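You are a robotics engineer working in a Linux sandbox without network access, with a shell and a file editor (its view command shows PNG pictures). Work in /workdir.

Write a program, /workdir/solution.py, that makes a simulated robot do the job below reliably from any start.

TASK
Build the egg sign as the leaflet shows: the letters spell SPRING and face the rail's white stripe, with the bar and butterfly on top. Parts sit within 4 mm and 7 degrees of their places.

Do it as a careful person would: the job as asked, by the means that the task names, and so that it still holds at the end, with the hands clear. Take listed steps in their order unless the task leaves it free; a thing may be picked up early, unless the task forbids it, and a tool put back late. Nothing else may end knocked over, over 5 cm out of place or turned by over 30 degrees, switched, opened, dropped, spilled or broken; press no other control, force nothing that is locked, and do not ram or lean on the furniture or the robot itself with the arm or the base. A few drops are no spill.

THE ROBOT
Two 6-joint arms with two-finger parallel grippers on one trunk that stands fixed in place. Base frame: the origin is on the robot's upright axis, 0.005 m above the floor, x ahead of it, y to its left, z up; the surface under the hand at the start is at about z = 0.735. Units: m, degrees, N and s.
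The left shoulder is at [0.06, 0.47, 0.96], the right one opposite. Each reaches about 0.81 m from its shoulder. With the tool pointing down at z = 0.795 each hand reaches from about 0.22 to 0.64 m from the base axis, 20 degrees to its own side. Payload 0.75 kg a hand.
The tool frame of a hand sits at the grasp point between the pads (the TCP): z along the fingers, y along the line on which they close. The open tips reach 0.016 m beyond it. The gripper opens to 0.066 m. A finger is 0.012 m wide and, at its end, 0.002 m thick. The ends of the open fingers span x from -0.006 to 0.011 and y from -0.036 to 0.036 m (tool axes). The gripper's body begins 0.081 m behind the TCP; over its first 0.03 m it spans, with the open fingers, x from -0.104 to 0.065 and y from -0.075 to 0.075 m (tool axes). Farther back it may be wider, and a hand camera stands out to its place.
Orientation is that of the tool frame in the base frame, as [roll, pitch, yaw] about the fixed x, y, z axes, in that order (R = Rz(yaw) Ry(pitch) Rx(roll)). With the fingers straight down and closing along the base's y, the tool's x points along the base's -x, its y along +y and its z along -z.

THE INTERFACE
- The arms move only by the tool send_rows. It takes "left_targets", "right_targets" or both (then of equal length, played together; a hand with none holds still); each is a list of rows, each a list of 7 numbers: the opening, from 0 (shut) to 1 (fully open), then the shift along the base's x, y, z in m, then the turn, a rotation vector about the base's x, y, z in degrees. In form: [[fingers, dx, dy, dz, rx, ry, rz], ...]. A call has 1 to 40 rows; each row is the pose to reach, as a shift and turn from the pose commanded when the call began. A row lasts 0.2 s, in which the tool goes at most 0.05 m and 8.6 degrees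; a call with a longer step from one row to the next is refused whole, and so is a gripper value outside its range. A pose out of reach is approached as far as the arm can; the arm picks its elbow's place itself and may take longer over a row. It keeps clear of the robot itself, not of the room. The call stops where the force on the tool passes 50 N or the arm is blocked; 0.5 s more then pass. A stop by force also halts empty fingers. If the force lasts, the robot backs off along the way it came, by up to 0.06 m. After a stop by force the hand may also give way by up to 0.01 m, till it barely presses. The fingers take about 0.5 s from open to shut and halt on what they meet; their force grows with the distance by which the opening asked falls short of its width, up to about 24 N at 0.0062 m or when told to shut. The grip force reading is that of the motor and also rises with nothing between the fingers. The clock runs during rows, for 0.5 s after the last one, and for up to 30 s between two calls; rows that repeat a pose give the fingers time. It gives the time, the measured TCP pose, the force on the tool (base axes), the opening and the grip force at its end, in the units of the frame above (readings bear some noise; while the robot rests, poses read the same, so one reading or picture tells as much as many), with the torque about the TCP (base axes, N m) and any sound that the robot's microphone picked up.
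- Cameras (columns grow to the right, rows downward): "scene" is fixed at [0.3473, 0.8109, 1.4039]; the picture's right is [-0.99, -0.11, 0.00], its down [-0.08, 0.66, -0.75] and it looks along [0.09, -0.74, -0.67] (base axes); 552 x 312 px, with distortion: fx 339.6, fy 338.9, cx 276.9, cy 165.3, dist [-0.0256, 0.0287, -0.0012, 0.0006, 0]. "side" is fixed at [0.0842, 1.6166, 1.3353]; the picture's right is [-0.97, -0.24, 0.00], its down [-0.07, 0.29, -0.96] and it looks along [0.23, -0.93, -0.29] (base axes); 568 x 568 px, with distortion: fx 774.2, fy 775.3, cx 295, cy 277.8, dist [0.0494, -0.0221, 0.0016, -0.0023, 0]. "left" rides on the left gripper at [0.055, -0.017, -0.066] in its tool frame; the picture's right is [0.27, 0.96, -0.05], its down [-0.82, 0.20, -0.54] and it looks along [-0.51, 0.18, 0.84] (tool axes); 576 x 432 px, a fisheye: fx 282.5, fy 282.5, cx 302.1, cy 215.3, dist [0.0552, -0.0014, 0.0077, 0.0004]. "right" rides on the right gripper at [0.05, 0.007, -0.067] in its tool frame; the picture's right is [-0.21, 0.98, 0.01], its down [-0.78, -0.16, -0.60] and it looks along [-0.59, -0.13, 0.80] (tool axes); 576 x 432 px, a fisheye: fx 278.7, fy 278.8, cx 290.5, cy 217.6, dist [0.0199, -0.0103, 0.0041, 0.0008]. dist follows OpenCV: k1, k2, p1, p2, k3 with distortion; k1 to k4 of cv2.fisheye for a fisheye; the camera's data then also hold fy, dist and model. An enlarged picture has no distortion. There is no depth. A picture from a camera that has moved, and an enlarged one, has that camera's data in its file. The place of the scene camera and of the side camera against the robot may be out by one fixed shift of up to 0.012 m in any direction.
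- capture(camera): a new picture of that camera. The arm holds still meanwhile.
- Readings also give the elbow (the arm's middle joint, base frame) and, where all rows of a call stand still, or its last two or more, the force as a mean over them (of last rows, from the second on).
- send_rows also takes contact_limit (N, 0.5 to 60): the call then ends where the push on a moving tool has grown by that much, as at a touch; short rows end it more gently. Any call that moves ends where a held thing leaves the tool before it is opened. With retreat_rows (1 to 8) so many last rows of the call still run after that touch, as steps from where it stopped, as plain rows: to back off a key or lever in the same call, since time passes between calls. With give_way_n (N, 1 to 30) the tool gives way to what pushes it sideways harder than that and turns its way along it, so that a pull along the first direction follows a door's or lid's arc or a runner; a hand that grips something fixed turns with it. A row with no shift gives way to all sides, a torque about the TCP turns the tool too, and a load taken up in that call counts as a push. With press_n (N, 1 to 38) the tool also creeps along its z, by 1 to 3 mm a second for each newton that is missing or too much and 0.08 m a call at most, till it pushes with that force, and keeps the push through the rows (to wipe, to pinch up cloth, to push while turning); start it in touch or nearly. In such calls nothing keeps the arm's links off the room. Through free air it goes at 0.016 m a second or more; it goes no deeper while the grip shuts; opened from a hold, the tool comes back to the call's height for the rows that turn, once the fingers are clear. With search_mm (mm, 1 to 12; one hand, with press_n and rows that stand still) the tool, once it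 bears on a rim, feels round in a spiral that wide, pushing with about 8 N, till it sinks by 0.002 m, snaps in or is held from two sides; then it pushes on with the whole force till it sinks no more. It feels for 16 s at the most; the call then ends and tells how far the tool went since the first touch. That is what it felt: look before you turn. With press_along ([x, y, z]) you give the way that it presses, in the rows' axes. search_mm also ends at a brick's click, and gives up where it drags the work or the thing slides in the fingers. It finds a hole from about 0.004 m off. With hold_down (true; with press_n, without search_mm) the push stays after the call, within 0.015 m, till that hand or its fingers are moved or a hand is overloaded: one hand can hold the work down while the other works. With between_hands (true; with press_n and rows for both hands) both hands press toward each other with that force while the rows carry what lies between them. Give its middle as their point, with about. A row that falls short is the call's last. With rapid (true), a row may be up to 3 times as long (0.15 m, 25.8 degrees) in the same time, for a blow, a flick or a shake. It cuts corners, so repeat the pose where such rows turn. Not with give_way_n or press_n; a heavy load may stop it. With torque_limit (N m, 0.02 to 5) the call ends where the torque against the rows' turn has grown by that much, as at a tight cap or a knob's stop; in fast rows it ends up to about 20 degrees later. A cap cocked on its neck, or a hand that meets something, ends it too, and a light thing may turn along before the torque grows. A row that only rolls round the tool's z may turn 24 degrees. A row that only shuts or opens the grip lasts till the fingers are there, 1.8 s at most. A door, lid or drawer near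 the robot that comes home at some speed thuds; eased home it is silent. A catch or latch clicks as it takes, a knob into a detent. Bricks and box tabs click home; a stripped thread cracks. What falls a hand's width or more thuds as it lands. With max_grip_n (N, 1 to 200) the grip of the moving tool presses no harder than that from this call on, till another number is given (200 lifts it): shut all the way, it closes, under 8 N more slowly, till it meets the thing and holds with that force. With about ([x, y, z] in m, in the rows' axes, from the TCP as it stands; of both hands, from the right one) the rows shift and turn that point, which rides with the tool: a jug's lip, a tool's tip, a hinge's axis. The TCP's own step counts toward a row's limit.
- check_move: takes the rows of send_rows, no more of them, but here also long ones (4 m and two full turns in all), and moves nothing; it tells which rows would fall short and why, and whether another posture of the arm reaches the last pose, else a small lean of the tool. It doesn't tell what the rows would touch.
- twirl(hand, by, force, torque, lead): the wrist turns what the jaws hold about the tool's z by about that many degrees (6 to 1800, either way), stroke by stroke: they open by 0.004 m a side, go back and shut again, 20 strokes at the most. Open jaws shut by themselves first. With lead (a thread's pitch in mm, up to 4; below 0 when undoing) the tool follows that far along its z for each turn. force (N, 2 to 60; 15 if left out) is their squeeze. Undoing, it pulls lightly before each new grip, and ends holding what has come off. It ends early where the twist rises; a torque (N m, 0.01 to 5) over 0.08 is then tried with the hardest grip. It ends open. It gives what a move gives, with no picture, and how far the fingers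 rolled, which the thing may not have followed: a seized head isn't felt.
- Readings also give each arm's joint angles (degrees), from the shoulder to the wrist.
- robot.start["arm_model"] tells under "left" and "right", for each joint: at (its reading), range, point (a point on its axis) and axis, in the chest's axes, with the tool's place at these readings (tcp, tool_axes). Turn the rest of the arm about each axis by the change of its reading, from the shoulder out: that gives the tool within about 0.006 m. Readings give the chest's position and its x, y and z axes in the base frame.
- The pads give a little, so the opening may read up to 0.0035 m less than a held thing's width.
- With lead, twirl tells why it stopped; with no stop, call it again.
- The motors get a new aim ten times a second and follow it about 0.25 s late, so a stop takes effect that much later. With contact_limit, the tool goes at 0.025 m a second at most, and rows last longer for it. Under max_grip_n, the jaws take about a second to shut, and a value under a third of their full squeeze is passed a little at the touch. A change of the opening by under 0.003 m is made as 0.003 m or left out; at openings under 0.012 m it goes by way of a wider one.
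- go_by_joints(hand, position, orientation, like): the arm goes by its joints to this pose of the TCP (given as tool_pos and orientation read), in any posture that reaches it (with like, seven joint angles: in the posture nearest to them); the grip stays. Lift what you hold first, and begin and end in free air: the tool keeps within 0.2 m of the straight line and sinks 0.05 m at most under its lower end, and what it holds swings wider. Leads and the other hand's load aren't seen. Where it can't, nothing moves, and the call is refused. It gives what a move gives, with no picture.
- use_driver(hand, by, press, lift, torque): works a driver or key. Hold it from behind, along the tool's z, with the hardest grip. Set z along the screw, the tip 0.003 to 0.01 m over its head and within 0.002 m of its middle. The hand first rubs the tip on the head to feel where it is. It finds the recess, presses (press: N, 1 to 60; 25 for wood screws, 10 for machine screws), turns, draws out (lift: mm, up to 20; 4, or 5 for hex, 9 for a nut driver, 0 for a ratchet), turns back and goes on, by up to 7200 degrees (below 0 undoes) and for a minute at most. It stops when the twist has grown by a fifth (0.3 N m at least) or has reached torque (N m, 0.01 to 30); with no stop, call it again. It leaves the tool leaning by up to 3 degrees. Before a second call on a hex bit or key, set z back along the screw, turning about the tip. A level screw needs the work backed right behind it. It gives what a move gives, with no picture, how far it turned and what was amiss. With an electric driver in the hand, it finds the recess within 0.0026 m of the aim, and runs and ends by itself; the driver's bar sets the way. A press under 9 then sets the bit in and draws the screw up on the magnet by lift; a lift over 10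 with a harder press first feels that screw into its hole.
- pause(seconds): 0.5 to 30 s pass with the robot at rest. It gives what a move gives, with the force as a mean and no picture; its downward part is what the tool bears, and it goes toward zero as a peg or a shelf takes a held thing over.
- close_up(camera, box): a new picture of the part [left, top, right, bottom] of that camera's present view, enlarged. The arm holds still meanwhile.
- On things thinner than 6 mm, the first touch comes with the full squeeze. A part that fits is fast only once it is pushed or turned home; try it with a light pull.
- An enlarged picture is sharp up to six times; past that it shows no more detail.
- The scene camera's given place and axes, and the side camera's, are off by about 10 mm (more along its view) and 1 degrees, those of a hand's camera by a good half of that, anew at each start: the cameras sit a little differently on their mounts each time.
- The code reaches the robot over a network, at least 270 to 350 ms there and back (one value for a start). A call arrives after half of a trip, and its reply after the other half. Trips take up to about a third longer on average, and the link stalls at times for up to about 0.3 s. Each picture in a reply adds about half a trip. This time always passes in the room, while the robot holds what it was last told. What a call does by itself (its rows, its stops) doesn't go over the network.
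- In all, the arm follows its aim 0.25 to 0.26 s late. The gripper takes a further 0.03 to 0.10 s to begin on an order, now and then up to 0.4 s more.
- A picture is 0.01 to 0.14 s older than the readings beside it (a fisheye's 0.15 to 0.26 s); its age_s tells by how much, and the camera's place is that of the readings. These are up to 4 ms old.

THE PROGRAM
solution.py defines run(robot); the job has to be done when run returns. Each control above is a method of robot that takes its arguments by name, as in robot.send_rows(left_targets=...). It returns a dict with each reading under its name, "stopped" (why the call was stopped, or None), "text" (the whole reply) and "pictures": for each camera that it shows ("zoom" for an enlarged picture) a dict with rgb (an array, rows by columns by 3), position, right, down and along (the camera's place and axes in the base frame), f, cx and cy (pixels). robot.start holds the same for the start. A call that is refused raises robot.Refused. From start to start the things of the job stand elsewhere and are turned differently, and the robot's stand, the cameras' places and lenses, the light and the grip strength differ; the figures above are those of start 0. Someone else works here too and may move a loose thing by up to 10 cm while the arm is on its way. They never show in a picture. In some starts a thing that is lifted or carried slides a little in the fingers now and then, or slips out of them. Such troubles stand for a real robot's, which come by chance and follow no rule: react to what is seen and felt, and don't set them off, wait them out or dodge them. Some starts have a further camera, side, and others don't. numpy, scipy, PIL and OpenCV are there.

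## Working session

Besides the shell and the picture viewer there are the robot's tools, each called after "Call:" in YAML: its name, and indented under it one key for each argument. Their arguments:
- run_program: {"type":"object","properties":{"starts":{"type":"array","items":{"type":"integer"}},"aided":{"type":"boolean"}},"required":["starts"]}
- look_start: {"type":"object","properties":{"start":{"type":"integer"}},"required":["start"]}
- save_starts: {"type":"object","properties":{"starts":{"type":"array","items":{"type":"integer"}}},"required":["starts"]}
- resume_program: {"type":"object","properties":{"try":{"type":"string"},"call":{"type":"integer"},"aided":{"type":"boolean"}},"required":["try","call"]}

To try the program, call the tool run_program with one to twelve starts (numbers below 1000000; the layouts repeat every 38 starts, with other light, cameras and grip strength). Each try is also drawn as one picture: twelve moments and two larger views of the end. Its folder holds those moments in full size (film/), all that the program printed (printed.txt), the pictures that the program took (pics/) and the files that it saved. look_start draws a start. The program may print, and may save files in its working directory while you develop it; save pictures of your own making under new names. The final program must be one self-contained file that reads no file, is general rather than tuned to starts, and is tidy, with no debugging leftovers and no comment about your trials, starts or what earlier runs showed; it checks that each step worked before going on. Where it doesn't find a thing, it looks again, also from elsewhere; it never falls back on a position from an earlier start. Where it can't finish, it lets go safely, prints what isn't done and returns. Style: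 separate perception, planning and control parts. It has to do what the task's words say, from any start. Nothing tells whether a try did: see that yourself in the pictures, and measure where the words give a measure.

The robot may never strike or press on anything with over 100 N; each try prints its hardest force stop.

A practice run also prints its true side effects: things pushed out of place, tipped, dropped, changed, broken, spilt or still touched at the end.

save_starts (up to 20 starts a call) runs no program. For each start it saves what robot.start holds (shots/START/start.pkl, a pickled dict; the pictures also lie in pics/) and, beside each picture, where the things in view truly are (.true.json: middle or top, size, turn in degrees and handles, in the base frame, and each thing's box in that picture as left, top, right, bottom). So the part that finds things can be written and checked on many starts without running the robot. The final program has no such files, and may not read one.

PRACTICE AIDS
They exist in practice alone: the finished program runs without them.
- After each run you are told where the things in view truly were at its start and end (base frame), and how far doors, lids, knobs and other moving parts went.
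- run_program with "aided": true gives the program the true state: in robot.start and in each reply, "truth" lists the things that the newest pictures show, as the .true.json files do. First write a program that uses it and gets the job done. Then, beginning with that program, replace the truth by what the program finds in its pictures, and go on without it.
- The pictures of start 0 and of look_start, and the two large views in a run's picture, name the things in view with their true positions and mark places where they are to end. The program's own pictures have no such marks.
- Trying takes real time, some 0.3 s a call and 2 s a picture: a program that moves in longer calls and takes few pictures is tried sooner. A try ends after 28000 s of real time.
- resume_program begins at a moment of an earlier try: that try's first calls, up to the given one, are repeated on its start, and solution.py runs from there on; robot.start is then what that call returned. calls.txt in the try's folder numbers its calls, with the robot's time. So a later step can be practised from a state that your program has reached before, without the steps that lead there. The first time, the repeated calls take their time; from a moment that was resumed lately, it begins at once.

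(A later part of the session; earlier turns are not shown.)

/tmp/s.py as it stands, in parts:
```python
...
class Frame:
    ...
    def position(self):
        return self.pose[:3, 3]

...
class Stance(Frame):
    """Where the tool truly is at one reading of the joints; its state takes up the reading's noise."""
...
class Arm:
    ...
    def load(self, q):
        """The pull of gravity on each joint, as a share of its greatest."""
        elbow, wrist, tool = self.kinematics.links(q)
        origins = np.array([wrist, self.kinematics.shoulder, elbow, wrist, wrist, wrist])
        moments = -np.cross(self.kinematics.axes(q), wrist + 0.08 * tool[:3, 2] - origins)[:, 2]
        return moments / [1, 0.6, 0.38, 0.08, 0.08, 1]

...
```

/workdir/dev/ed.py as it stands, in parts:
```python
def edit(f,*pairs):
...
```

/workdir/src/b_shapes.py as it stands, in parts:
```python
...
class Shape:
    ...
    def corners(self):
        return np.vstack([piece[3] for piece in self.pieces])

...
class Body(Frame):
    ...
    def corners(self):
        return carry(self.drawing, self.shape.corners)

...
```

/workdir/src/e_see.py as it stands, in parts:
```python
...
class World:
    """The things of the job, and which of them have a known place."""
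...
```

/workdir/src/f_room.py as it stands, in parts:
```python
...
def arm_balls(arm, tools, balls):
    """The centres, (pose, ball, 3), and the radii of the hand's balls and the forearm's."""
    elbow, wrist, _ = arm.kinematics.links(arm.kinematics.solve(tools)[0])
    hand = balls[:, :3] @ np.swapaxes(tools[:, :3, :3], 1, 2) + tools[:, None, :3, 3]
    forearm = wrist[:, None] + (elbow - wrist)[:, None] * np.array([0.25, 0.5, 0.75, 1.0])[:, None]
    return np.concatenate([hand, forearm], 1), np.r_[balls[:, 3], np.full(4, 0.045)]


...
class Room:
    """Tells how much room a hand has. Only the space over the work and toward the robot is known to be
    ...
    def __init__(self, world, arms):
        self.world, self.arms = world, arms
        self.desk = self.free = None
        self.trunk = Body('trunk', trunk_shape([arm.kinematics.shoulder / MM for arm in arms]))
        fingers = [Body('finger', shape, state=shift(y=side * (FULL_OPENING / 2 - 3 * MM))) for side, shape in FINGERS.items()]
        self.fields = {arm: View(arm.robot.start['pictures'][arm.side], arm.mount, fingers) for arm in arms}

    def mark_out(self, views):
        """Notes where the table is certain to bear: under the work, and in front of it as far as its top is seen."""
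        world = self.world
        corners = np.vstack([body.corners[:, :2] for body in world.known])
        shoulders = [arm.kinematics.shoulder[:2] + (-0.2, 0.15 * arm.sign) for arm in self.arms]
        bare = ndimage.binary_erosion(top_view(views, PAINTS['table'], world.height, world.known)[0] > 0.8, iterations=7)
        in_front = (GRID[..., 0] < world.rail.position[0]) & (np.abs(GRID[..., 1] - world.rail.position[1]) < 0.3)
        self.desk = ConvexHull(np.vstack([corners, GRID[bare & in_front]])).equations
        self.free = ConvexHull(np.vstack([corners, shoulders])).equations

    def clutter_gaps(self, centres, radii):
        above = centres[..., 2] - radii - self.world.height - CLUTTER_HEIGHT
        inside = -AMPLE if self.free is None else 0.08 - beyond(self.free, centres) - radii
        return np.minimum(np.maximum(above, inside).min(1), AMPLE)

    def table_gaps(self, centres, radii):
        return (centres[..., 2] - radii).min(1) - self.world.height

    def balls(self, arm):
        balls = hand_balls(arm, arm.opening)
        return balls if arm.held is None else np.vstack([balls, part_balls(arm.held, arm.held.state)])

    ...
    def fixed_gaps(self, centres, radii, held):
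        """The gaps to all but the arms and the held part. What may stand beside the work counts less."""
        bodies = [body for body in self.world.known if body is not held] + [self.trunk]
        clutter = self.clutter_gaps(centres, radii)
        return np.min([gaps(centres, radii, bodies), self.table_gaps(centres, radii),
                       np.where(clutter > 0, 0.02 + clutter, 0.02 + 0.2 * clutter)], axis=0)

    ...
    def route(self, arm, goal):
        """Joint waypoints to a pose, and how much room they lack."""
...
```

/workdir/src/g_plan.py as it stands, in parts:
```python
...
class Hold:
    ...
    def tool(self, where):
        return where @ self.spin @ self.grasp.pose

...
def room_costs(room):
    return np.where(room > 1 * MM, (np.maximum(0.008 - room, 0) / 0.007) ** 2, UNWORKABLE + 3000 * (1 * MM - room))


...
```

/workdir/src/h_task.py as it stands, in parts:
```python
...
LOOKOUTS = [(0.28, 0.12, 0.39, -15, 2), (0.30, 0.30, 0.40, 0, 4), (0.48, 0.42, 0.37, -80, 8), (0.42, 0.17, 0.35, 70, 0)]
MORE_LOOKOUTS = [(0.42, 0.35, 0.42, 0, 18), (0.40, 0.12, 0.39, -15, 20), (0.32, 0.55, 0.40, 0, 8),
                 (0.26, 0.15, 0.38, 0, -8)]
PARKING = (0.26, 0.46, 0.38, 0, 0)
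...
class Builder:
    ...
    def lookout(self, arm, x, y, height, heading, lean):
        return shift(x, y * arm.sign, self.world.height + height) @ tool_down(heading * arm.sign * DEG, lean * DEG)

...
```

```bash
cd /workdir && cat src/g_plan.py
```

```text
# ====================================================================== planning: grasps and slides

# Costs: of taking a part anew, of a hold that lacks a little room or reach, and of one that isn't worth a try.
REGRASP = 4.0
UNWORKABLE = 20.0
HOPELESS = 45.0


@dataclass(eq=False)
class Grasp:
    """A way to hold a body: the tool's pose in the body's frame, the width between the pads, how far the fingers
    open to take it or leave it, and how awkward it is."""
    pose: np.ndarray
    width: float
    opening: float
    cost: float = 0.0


def pinches(body, point, width, headings, leans, cost=0.0, spare=16 * MM, short=0.0, roll=0):
    """Grasps at a point of the drawing, or short of it. The first of the leans is the best. Angles are in degrees."""
    return [Grasp(shift(*(np.array(point) * body.mm)) @ tool_down(heading * DEG, lean * DEG, roll * DEG)
                  @ shift(*(-PAD - Z * short)), width * body.mm, min(width * body.mm + spare, FULL_OPENING),
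                  cost + ((abs(lean) - leans[0]) / 45) ** 2)
            for heading in headings for lean in leans]


@dataclass(eq=False)
class Step:
    """A part and the seat where it belongs.
    depth   how far it sinks in          tips    the points that go in first, in its own frame
    search  how widely it feels round    grasps  how it can be held
    alike   turns that leave it alike    stops   seats where it can be set down to be taken anew
    loose   turns that the closing fingers may give it"""
    part: Body
    seat: Seat
    depth: float
    tips: np.ndarray
    search: float
    grasps: list
    alike: np.ndarray
    stops: tuple = ()
    loose: tuple = (np.eye(4),)

    def __post_init__(self):
        self.done = False
        self.seats = [self.seat, *self.stops] + [self.part.parent] * (self.part.carrier is not None and not self.stops)

    @property
    def mouths(self):
        return carry(self.seat.pose, self.tips + Z * self.depth)

    @property
    def held_tip(self):
        """The middle of the tips, in the frame of the tool that holds the part."""
        return carry(self.part.state, self.tips.mean(0))

    def errors(self):
        """How far each tip is from home, in the seat's axes, and by what angle the part is turned."""
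        places = inverse(self.seat.pose) @ self.part.pose @ self.alike
        angles = norm(rotation_vector(places) * (1, 1, len(self.alike) < 3))
        nearest = angles.argmin()
        return carry(places[nearest], self.tips) - self.tips, angles[nearest]

    @property
    def entered(self):
        offsets = self.errors()[0]
        return offsets[:, 2].max() < self.depth - 2.5 * MM and norm(offsets[:, :2]).max() < 4 * MM

    def check(self):
        """Notes whether the part is home. Once it was, it takes a clear miss to undo that."""
        offsets, angle = self.errors()
        miss = max(norm(offsets / (3.5 * MM, 3.5 * MM, 2.5 * MM)).max(), angle / (6 * DEG))
        self.done = self.part.parent is self.seat and miss < (2 if self.done else 1)
        return self.done


def egg_step(egg, seat, stops):
    by_faces = pinches(egg, (0, 0, 38), 8, (0, 180), (10, 0, 20, 30, 40, 50))
    by_faces += pinches(egg, (0, 0, 27), 8, (0, 180), (45, 37, 55), 1.5, short=17 * MM)
    by_edges = pinches(egg, (0, 0, 22), 42.5, (90, -90), (35, 50), 2, 14 * MM)
    lying = pinches(egg, (0, 0, 21), 42.5, (90, -90), (90, -90, 70, -70, 110, -110), 2, 14 * MM, 4.5 * MM)
    lying += pinches(egg, (0, 0, 25), 8, (0, 180), (90, 70, 115), 2, short=8 * MM)
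    return Step(egg, seat, 14 * egg.mm, np.array([(0, 0, -14)]) * egg.mm, 1.5 * MM, by_faces + by_edges + lying,
                turns(1), stops)


def spindle_step(spindle, seat):
    by_top = pinches(spindle, (0, 0, SPINDLE_HEIGHT - 7), 16, [0], (20, 5, 35, 45, 55, 65))
    by_middle = pinches(spindle, (0, 0, SPINDLE_HEIGHT / 2), 16, [0], (90, -90, 65, 45), 2, short=1 * MM)
    upside_down = shift(z=SPINDLE_HEIGHT * spindle.mm) @ turn(X * np.pi)
    return Step(spindle, seat, PEG * spindle.mm, np.array([(0, 0, -PEG)]) * spindle.mm, 0.8 * MM, by_top + by_middle,
                np.concatenate([turns(24), upside_down @ turns(24)]))


def bar_step(bar, seat):
    grasps = [grasp for x in (0, 20, 40)
              for grasp in pinches(bar, (-x, 0, 0), 24, [0], (0, 12, 24, 36), x / 30, short=3 * MM)]
    for x, (roll, width, short) in itertools.product((-26, 26), ((90, 14, 4), (-90, 14, 4), (180, 24, 3))):
        grasps += pinches(bar, (x, 0, 0), width, [0], (0, 15, 30), 1, 22 * MM, short * MM, roll)
    tips = box((-HOLE_X, HOLE_X), [0], [-BAR_SIZE[2] / 2]) * bar.mm
    return Step(bar, seat, PEG * bar.mm, tips, 1.0 * MM, grasps, turns(2),
                loose=tuple(turn(X * angle * DEG) for angle in (0, 10, -10, 20, -20)))


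def butterfly_step(butterfly, seat):
    by_faces = pinches(butterfly, (0, 0, 25), 8, [0], (10, 0, 20, 30, 40))
    by_edges = pinches(butterfly, (0, 0, 36), 57.4, [90], (20, 35, 50), 2.5)
    lying = pinches(butterfly, (0, 0, 12), 44, [90], (90, -90, 70, -70, 110, -110), 2, 14 * MM, 4.5 * MM)
    lying += pinches(butterfly, (0, 0, 28), 8, [0], (90, 65, 120, 160), 2, short=8 * MM)
    return Step(butterfly, seat, 10 * butterfly.mm, np.array([(0, 0, -10)]) * butterfly.mm, 1.2 * MM,
                by_faces + by_edges + lying, turns(2))


def leaflet_steps(world):
    rail, top = world.rail, RAIL_SIZE[2]
    slots = [Seat(rail, (x, 0, top)) for x in SLOT_XS]
    stops = (*slots, *(Seat(world.letter_board, place) for place in EGG_SEATS))
    return [*(egg_step(egg, slot, stops) for egg, slot in zip(world.eggs, slots)),
            *(spindle_step(spindle, Seat(rail, (x, 0, top))) for spindle, x in zip(world.spindles, (-HOLE_X, HOLE_X))),
            bar_step(world.bar, Seat(rail, (0, 0, top + SPINDLE_HEIGHT + BAR_SIZE[2] / 2))),
            butterfly_step(world.butterfly, Seat(world.bar, (0, 0, BAR_SIZE[2] / 2)))]


@dataclass(eq=False)
class Hold:
    """An arm with a grasp, on a body that is thought of as turned by `spin`."""
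    arm: Arm
    grasp: Grasp
    spin: np.ndarray
    cost: float = 0.0

    def tool(self, where):
        return where @ self.spin @ self.grasp.pose

    def over(self, step, height):
        """The tool's pose that has the part, as it now sits in the fingers, so high over home."""
        return step.seat.pose @ shift(z=height) @ self.spin @ inverse(step.part.state)


def cheapest(costs):
    return np.unravel_index(costs.argmin(), costs.shape)


def reach_costs(arm, tools, lift=0.0):
    spare = np.minimum(arm.spare_reach(tools), arm.spare_reach(shift(z=lift) @ tools)) if lift else arm.spare_reach(tools)
    return np.where(spare > 6 * MM, (np.maximum(0.03 - spare, 0) / 0.024) ** 2, UNWORKABLE + 150 * (6 * MM - spare))


def room_costs(room):
    return np.where(room > 1 * MM, (np.maximum(0.008 - room, 0) / 0.007) ** 2, UNWORKABLE + 3000 * (1 * MM - room))


def rim(body, spacing=0.02):
    """Points round a body's footprint, in its own frame."""
    corners = body.shape.corners[:, :2] * body.mm
    hull = corners[ConvexHull(corners).vertices]
    sides = [np.linspace(a, b, int(norm(b - a) / spacing) + 1, endpoint=False) for a, b in zip(hull, np.roll(hull, -1, 0))]
    return level(np.vstack(sides), 4 * MM)


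def stand_in(body, where):
    return Body(body.name, body.shape, body.scale, where)


def trailed(body, point, pull, count=6):
    """The poses through which a lying body trails behind a point of it that is pulled."""
    where, centre, places = body.pose, body.corners.mean(0), []
    for _ in range(count):
        lever = point - centre
        swing = np.cross(lever, pull / count)[2] / (1.4 * lever @ lever + 0.02 ** 2)
        move = shift(*(point + pull / count)) @ turn(Z * swing) @ shift(*-point)
        where, point, centre = move @ where, carry(move, point), carry(move, centre)
        places.append(where)
    return np.array(places)


class Planner:
    """Chooses arms and grasps, and where to slide the rail so that the arms can reach."""

    def __init__(self, world, room, arms):
        self.world, self.room, self.arms = world, room, arms

    # ---- grasps

    def hand_costs(self, arm, tools, grasps, obstacles):
        """How tight it is for the hand at poses given as (..., grasp, 4, 4)."""
        costs = np.zeros(tools.shape[:-2])
        openings = np.array([grasp.opening for grasp in grasps])
        for opening in set(openings):
            some = tools[..., openings == opening, :, :]
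            centres, radii = arm_balls(arm, some.reshape(-1, 4, 4), hand_balls(arm, opening))
            tips = radii < 4 * MM
            radii = np.where(tips, -3 * MM, radii)
            room = np.minimum(gaps(centres, radii, obstacles), self.room.table_gaps(centres, radii))
            clutter = np.minimum(self.room.clutter_gaps(centres, radii) - 0.03, 0)
            costs[..., openings == opening] = (room_costs(room) + np.minimum((clutter / 0.04) ** 2, 3)).reshape(some.shape[:-2])
        return costs

    @staticmethod
    def tools(step, where):
        """The tool's poses, (like turn, grasp, 4, 4), with the part at this pose."""
        return where @ step.alike[:, None] @ np.array([grasp.pose for grasp in step.grasps])

    def holding_costs(self, step, where):
        """What it costs to hold the step's part at this pose, as (arm, like turn, grasp)."""
        tools = self.tools(step, where)
        obstacles = [body for body in self.world.known if body is not step.part] + [self.room.trunk]
        return np.array([self.hand_costs(arm, tools, step.grasps, obstacles) + reach_costs(arm, tools, step.depth + 8 * MM)
                         for arm in self.arms]) + [grasp.cost / 2 for grasp in step.grasps]

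    def taking_costs(self, step, where):
        """What it costs to take the part at this pose, as (arm, turn, grasp), and these turns."""
        spins = np.concatenate([turned @ step.alike for turned in step.loose])
        extra = np.repeat(norm(rotation_vector(np.array(step.loose))) / (12 * DEG), len(step.alike)) ** 2
        return self.holding_costs(replace(step, alike=spins), where) + extra[:, None], spins

    def detours(self, step):
        """The steps that would set the part down at a free stop."""
        return [replace(step, seat=seat, alike=spin[None]) for seat in step.stops for spin in turns(2)
                if self.world.occupant(seat) in (None, step.part)]

    def costs_to_go(self, step, regrasps):
        """What it costs to bring the part home from each hold, as (arm, grasp), taking it anew so often at most."""
        costs = put = self.holding_costs(step, step.seat.pose).min(1)
        for _ in range(regrasps):
            swaps = self.swap_costs(step, self.arms[0], tuple(step.grasps)).min(1)
            stops = [self.holding_costs(detour, detour.seat.pose).min(1) for detour in self.detours(step)]
            costs = np.min([put, [(swaps + costs[1]).min(1), (swaps.T + costs[0]).min(1)],
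                            *(there + REGRASP + (there + costs).min() for there in stops)], axis=0)
        return costs

    def first_hold(self, step):
        take, spins = self.taking_costs(step, step.part.pose)
        total = take + self.costs_to_go(step, 0)[:, None]
        if total.min() > REGRASP:
            total = take + self.costs_to_go(step, 2)[:, None]
        arm, spin, grasp = cheapest(total)
        return Hold(self.arms[arm], step.grasps[grasp], spins[spin], total.min())

    def next_hold(self, step, arm):
        """What is to be done with the part in this hand, as a step and a hold: by this hand over the seat of the
        step or of a detour, or by the other hand, which is then to take it over."""
        side = self.arms.index(arm)
        now = Grasp(inverse(step.part.state), arm.opening, min(arm.opening + 16 * MM, FULL_OPENING))

        def putting(leg, later=0.0):
            costs = self.holding_costs(replace(leg, grasps=[now]), leg.seat.pose)[side, :, 0] + later
            return leg, Hold(arm, now, leg.alike[costs.argmin()], costs.min())

        options = [putting(step)]
        if options[0][1].cost > REGRASP:
            to_go = self.costs_to_go(step, 1)
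            options += [putting(detour, REGRASP + (self.holding_costs(detour, detour.seat.pose).min(1) + to_go).min())
                        for detour in self.detours(step)]
            total = self.swap_costs(step, arm, (now,))[0] + to_go[1 - side]
            spin, grasp = cheapest(total)
            options.append((step, Hold(arm.other, step.grasps[grasp], step.alike[spin], total.min())))
        return min(options, key=lambda option: option[1].cost)

    def bare_spot(self, arm):
        """The tool's pose that has the held part just over the table, as flat and as far from other things as can be."""
        part = arm.held
        turned = np.array([tool_down(heading * DEG, lean * DEG) for heading in range(0, 360, 30) for lean in (0, 20, 40)])
        corners = carry_each(turned @ part.state, part.shape.corners * part.mm)
        turned[:, :2, 3] = -corners[..., :2].mean(1)
        turned[:, 2, 3] = self.world.height + 4 * MM - np.minimum(corners[..., 2].min(1), -0.02)
        spots = GRID[::6, ::6][beyond(self.room.desk, GRID[::6, ::6]) < -0.03]
        tools = np.concatenate([shift(*spot) @ turned for spot in spots])
        centres, radii = arm_balls(arm, tools, np.vstack([hand_balls(arm, FULL_OPENING), part_balls(part, part.state)]))
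        room = gaps(centres, radii, [body for body in self.world.known if body is not part] + [self.room.trunk])
        height = carry_each(tools @ part.state, part.shape.core * part.mm)[..., 2].mean(1)
        return tools[(self.posture_costs(arm, tools) + room_costs(room / 5) + 30 * height).argmin()]

    # ---- changing hands

    def meetings(self, giver, giving, taking, spots):
        """Poses in the air for a part that two tools hold, (..., pose, 4, 4), such that each comes from its own side."""
        across = unit(taking[..., :3, 2] - giving[..., :3, 2] + (1e-4, 2e-4, 3e-4)) * giver.sign
        up = unit(np.cross(across, (0.31, 0.53, 0.79)))
        frames = poses(np.stack([np.cross(across, up), across, up], -1), (giving + taking)[..., :3, 3] / 2)
        places = [shift(x, y, self.world.height + height) @ turn(Y * angle * DEG)
                  for x, y, height in spots for angle in range(0, 360, 20)]
        return np.array(places) @ inverse(frames)[..., None, :, :]

    @staticmethod
    def posture_costs(arm, tools):
        """A wrist that is nearly straight or near a stop is hard to steer."""
        q, limits = arm.kinematics.solve(tools)[0], arm.kinematics
        margin = np.minimum(q - limits.low, limits.high - q)[..., 3:].min(-1)
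        return reach_costs(arm, tools) + 3 * np.maximum(1 - margin / (35 * DEG), 0) ** 2 + (q[..., 3] / (150 * DEG)) ** 4

    @functools.lru_cache(maxsize=None)
    def swap_costs(self, step, giver, grasps):
        """What it costs to hand the part over from each of these grasps, as (given, like turn, taken)."""
        giving = np.array([grasp.pose for grasp in grasps])
        taking = self.tools(step, np.eye(4))
        theirs = np.array([hand_balls(giver.other, grasp.opening) for grasp in step.grasps])
        centres = carry_each(taking, theirs[..., :3])
        costs = np.full((len(grasps), *taking.shape[:2]), 5 * UNWORKABLE)
        for given, grasp in enumerate(grasps):
            ours = np.vstack([hand_balls(giver, opening) for opening in (grasp.width, grasp.opening)])
            distances = (cdist(centres.reshape(-1, 3), carry(grasp.pose, ours[:, :3])) - ours[:, 3]).min(1)
            room = (distances.reshape(centres.shape[:-1]) - theirs[..., 3]).min(-1)
            some = room > 5 * MM
            places = self.meetings(giver, giving[given], taking[some], [(0.4, 0, 0.25)])
            postures = (self.posture_costs(giver, places @ giving[given])
                        + self.posture_costs(giver.other, places @ taking[some][:, None]))
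            costs[given][some] = REGRASP + postures.min(1) + np.maximum(2 - room[some] / (8 * MM), 0)
        awkward = np.array([grasp.cost for grasp in grasps])[:, None, None] + [grasp.cost for grasp in step.grasps]
        return costs + awkward / 4

    def meeting(self, part, hold):
        """Where the part is to be held for the other hand to take it."""
        giver, giving, taking = hold.arm.other, inverse(part.state), hold.tool(np.eye(4))
        places = self.meetings(giver, giving, taking, box((0.34, 0.4, 0.46), (-0.08, 0, 0.08), (0.14, 0.2, 0.26, 0.33)))
        costs = 3 * places[:, 2, 3] + 20 * np.maximum(beyond(self.room.desk, places[:, :3, 3]) + 0.06, 0)
        for arm, tool in ((giver, giving), (hold.arm, taking)):
            for tools in (places @ tool, places @ tool @ shift(z=-0.06)):
                centres, radii = arm_balls(arm, tools, self.room.balls(arm))
                costs = costs + self.posture_costs(arm, tools) + room_costs(self.room.fixed_gaps(centres, radii, part) - 0.02)
        return places[costs.argmin()]

    # ---- drawing things nearer

    def drag(self, step):
        """How a fingertip best draws a lying part nearer, as the arm, the tool's pose and the pull; None if it can't."""
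        part, world = step.part, self.world
        obstacles = [body for body in world.known if body is not part]
        balls = part_balls(part, np.eye(4))
        points = carry(part.pose, step.tips * X) if part is world.bar else part.corners.mean(0)[None]
        points[:, 2] = world.height + 2 * balls[0, 3]
        fingertip = Grasp(shift(*-FINGERTIP), 0, 0)
        snug = min(gaps(carry_each(part.pose[None], balls[:, :3]), balls[:, 3], obstacles)[0], 0) - 2 * MM
        best, best_cost = None, self.taking_costs(step, part.pose)[0].min() - 1
        for arm, point in itertools.product(self.arms, points):
            outward = np.arctan2(*(point - arm.kinematics.shoulder)[1::-1])
            tools = np.array([shift(*point) @ tool_down(outward + aside * DEG, lean * DEG) @ spin @ fingertip.pose
                              for aside in (0, -25, 25) for lean in (10, 20, 30, 40, 48) for spin in turns(2)])
            for bearing, distance in itertools.product((-60, -30, 0, 30, 60), (0.03, 0.05, 0.08, 0.11, 0.14)):
                pull = -distance * about_z(outward + bearing * DEG)[:, 0]
                ways = np.array([shift(*(pull * share)) @ tools for share in (0, 0.5, 1)])
                pressing = (reach_costs(arm, ways, 0.03) + self.hand_costs(arm, ways[:, :, None], [fingertip], obstacles)[..., 0]).max(0)
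                places = trailed(part, point, pull)
                if (pressing.min() < UNWORKABLE and beyond(self.room.desk, places[-1, :3, 3]) < 0.05
                        and gaps(carry_each(places, balls[:, :3]), balls[:, 3], obstacles).min() > snug):
                    cost = pressing.min() / 2 + self.taking_costs(step, places[-1])[0].min() + 5 * distance
                    if cost < best_cost:
                        best, best_cost = (arm, tools[pressing.argmin()], pull), cost
        return best

    def prospects(self, steps, moves):
        """What each step would cost after each of these moves of the rail, as (step, move)."""
        rail, done, result = self.world.rail, {}, []
        for step in steps:
            goal = Seat(done.get(step.seat.body, step.seat.body), step.seat.place).pose
            sign = [*done.values(), *(body for body in self.world.group(rail) if body is not step.part and body not in done)]
            tools = self.tools(step, goal)
            take = self.taking_costs(step, step.part.pose)[0].min(1)
            put = np.stack([(self.hand_costs(arm, tools, step.grasps, sign)
                             + reach_costs(arm, moves[:, None, None] @ tools, step.depth + 8 * MM)).min(1)
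                            for arm in self.arms], 1) + [grasp.cost / 2 for grasp in step.grasps]
            result.append(np.minimum((take + put).min((1, 2)), take.min() + put.min((1, 2)) + 1.5 * REGRASP))
            done[step.part] = stand_in(step.part, goal)
        return np.array(result)

    def handles(self):
        """The rail is too wide for the gripper, so it is held by the wall between an empty slot and its side."""
        rail = self.world.rail
        width, top = (RAIL_SIZE[1] - SLOT_SIZE[1]) / 2, RAIL_SIZE[2]
        return [grasp for x in SLOT_XS if self.world.occupant(Seat(rail, (x, 0, top))) is None for side in (-1, 1)
                for grasp in pinches(rail, (x, side * (RAIL_SIZE[1] - width) / 2, top + 1), width, (0, 180),
                                     (0, 15, 30, 40), abs(x) / 200, 5 * MM)]

    def crowding(self, places):
        """How far the rail at these poses would lack room from other things or stand out over the known table."""
        world = self.world
        points = carry_each(places, rim(world.rail))
        lack = np.maximum(beyond(self.room.desk, points).max(-1) - 0.03, beyond(self.room.desk, places[..., :3, 3]) + 0.03)
        for body in world.known + [self.room.trunk]:
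            if body is not world.rail and body.parent in (world.table, None):
                lack = np.maximum(lack, 0.015 - beyond(ConvexHull(body.corners[:, :2]).equations, points).min(-1))
        return lack

    def slide(self, steps):
        """The rail's best slide for the steps to come, as the hold on it and its goal; None if none helps."""
        rail = self.world.rail
        now = rail.pose
        if self.prospects(steps, np.eye(4)[None]).max() < REGRASP:
            return None
        offsets = box(np.arange(-0.32, 0.13, 0.02), np.arange(-0.32, 0.33, 0.02), np.arange(-120, 121, 10) * DEG)

        def places(some, share=1.0):
            return poses(about_z(some[:, 2] * share) @ now[:3, :3], now[:3, 3] + level(some[:, :2] * share, 0))

        at_first = max(self.crowding(now[None])[0], 0)
        for share in np.linspace(1, 0.1, 10):
            offsets = offsets[self.crowding(places(offsets, share)) < 1 * MM + (at_first + 5 * MM) * (share < 1)]
        handles = self.handles()
        if not len(offsets) or not handles:
            return None
        held = np.array([handle.pose for handle in handles])
        obstacles = [body for body in self.world.known if body is not rail] + [self.room.trunk]
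        holding = np.array([self.hand_costs(arm, now @ held, handles, obstacles) + reach_costs(arm, now @ held, 0.02)
                            + np.max([reach_costs(arm, places(offsets, share)[:, None] @ held) for share in (0.3, 0.6, 1)], 0)
                            for arm in self.arms]) + [handle.cost for handle in handles]
        possible = holding.min((0, 2)) < UNWORKABLE
        if not possible.any():
            return None
        offsets, holding = offsets[possible], holding[:, possible]
        costs = self.prospects(steps, np.concatenate([places(offsets) @ inverse(now), np.eye(4)[None]])).sum(0)
        gains = costs[-1] - costs[:-1] - holding.min((0, 2)) - 3 * norm(offsets[:, :2]) - 1.5 * np.abs(offsets[:, 2])
        best = gains.argmax()
        arm, handle = cheapest(holding[:, best])
        return (Hold(self.arms[arm], handles[handle], np.eye(4)), places(offsets[[best]])[0]) if gains[best] > 3 else None
```

```bash
cd /workdir/dev && export OMP_NUM_THREADS=1 && cat ed.py rp.py && python - <<'E'
from ed import edit
edit('f_room.py',
("""    forearm = wrist[:, None] + (elbow - wrist)[:, None] * np.array([0.25, 0.5, 0.75, 1.0])[:, None]
    return np.concatenate([hand, forearm], 1), np.r_[balls[:, 3], np.full(4, 0.045)]""",
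"""    forearm = wrist[:, None] + (elbow - wrist)[:, None] * np.array([0.25, 0.5, 0.75, 0.95, 1.15])[:, None]
    return np.concatenate([hand, forearm], 1), np.r_[balls[:, 3], np.full(5, 0.045)]"""),
("""free; elsewhere other things may stand, so the hands stay high.\"\"\"""",
 """free; elsewhere other things may stand, so the hands stay high. Walls may stand right beside the robot.\"\"\""""),
("""        self.desk = self.free = None
""","""        self.desk = self.free = None
        self.walls = sorted(arm.kinematics.shoulder[1] + 0.13 * arm.sign for arm in arms)
"""),
("""        self.free = ConvexHull(np.vstack([corners, shoulders])).equations
""","""        self.free = ConvexHull(np.vstack([corners, shoulders])).equations
        self.walls = min(self.walls[0], corners[:, 1].min() - 0.08), max(self.walls[1], corners[:, 1].max() + 0.08)
"""),
("""    def table_gaps(""","""    def wall_gaps(self, centres, radii):
        return (np.minimum(centres[..., 1] - self.walls[0], self.walls[1] - centres[..., 1]) - radii).min(1)

    def table_gaps("""),
("""self.table_gaps(centres, radii),
                       np.where(""","""self.table_gaps(centres, radii),
                       self.wall_gaps(centres, radii) + 0.015, np.where("""))
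edit('g_plan.py',
("""            clutter = np.minimum(self.room.clutter_gaps(centres, radii) - 0.03, 0)
            costs[..., openings == opening] = (room_costs(room) + np.minimum((clutter / 0.04) ** 2, 3)).reshape(some.shape[:-2])
""","""            unknown = np.minimum(self.room.clutter_gaps(centres, radii) - 0.03, 2 * self.room.wall_gaps(centres, radii))
            total = room_costs(room) + np.clip(unknown / 0.04, -1.7, 0) ** 2
            costs[..., openings == opening] = total.reshape(some.shape[:-2])
"""))
edit('h_task.py',("(0.32, 0.55, 0.40, 0, 8)","(0.32, 0.48, 0.40, 20, 8)"))
E
grep -n "\[:-4\]\|-4:" ../src/*.py
cat > t36.py <<'E'
from rec import *
import glob
for f in sorted(glob.glob('/workdir/shots/*/start.pkl'))+sorted(glob.glob('/workdir/runs/0[23][81]*/rec.pkl')):
    class R: start=pickle.load(open(f,'rb')); Refused=RuntimeError
    if isinstance(R.start,tuple): R.start=R.start[3]
    b=Builder(R); b.world=World(); b.room=Room(b.world,b.arms); o=[]
    def go(arm,l):
        w,lack=b.room.route(arm,b.lookout(arm,*l)); arm.angles=w[-1]; arm.tool.parent=Stance(arm); return round(lack/MM)
    for arm in sorted(b.arms, key=lambda arm: -abs(arm.tool.position[1])): o.append(go(arm,PARKING))
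    if f.endswith('/0/start.pkl'):
        for arm in b.arms: o.append([go(arm,l) for l in LOOKOUTS+MORE_LOOKOUTS+[PARKING]])
    print(f.split('/')[3],o,end='; ')
E
python t36.py
```

```text
def edit(f,*pairs):
    f='/workdir/src/'+f if '/' not in f else f
    s=open(f).read()
    for a,b in pairs:
        if isinstance(a,tuple):
            assert s.count(a[0])==1,('start',s.count(a[0]),a[0]); i=s.index(a[0]); j=s.index(a[1],i) if a[1] else len(s); s=s[:i]+b+s[j:]
        else:
            assert s.count(a)==1,(s.count(a),a); s=s.replace(a,b)
    open(f,'w').write(s)
# offline replay helpers
from rec import *
import rec
def begin(run,n=0):
    os.system('mkdir -p /tmp/rp%d; rm -rf /tmp/rp%d/*'%((os.getpid(),)*2)); os.chdir('/tmp/rp%d'%os.getpid()); os.system('ln -sfn /tmp/rp%d /tmp/rp_last'%os.getpid())
    r=Recorder(Exact('/workdir/runs/%s/rec.pkl'%run,n)); STATE['r']=r
    return (restore(run,n)[0] if n else Builder(r)),r
def survey_views(run,most=16):
    """a fresh builder and the survey's views, whatever moves the program would make now"""
    b,r=begin(run); views=[]
    class R:
        def capture(s,camera): return s.o
    b.eyes.robot=R(); first=None
    for i,name,k,o in entries('/workdir/runs/%s/rec.pkl'%run):
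        if isinstance(o,str): continue
        r.note(o)
        if name in('send_rows','go_by_joints'):
            for a in b.arms:
                if a.side+'_targets' in k or k.get('hand')==a.side: a.take_reading(o)
        if name=='close_up': views=views[:8 if len(views)<16 else 16]; break
        if name=='capture':
            b.eyes.robot.o=o; views+=b.eyes.pictures([b.arms[k['camera']=='right']])
            if len(views)>=most: break
    return b,r,views
0 [0, 0, [0, 0, 0, 0, 0, 0, 0, 0, 0], [0, 0, 0, 0, 0, 0, 0, 0, 0]]; 1 [0, 0]; 10 [0, 0]; 11 [0, 0]; 12 [0, 0]; 13 [0, 2]; 14 [0, 0]; 15 [0, 0]; 16 [0, 0]; 17 [0, 0]; 18 [0, 1]; 19 [0, 0]; 2 [0, 1]; 20 [0, 0]; 21 [0, 0]; 22 [0, 2]; 23 [0, 0]; 24 [1, 0]; 25 [1, 0]; 26 [0, 0]; 27 [0, 0]; 28 [0, 0]; 29 [0, 0]; 3 [0, 0]; 30 [0, 0]; 31 [0, 0]; 32 [0, 0]; 33 [0, 0]; 34 [0, 0]; 35 [2, 0]; 36 [0, 0]; 37 [0, 0]; 38 [0, 0]; 4 [0, 0]; 41 [0, 2]; 5 [0, 0]; 6 [0, 0]; 68 [0, 0]; 7 [0, 0]; 79 [0, 0]; 8 [0, 0]; 9 [0, 0]; 028_start147 [0, 0]; 028_start168 [0, 0]; 028_start171 [0, 0]; 028_start175 [1, 0]; 028_start176 [0, 0]; 028_start177 [0, 0]; 028_start179 [0, 0]; 028_start180 [0, 0]; 028_start183 [0, 2]; 028_start184 [0, 0]; 028_start186 [0, 0]; 028_start187 [1, 0]; 031_start176 [0, 0]; 031_start191 [0, 0]; 031_start192 [0, 0]; 031_start196 [0, 0]; 031_start197 [0, 0]; 031_start199 [0, 0]; 031_start201 [0, 0]; 031_start202 [0, 0]; 031_start203 [0, 0]; 031_start204 [0, 0]; 031_start205 [0, 0]; 031_start41 [0, 2]; 
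```

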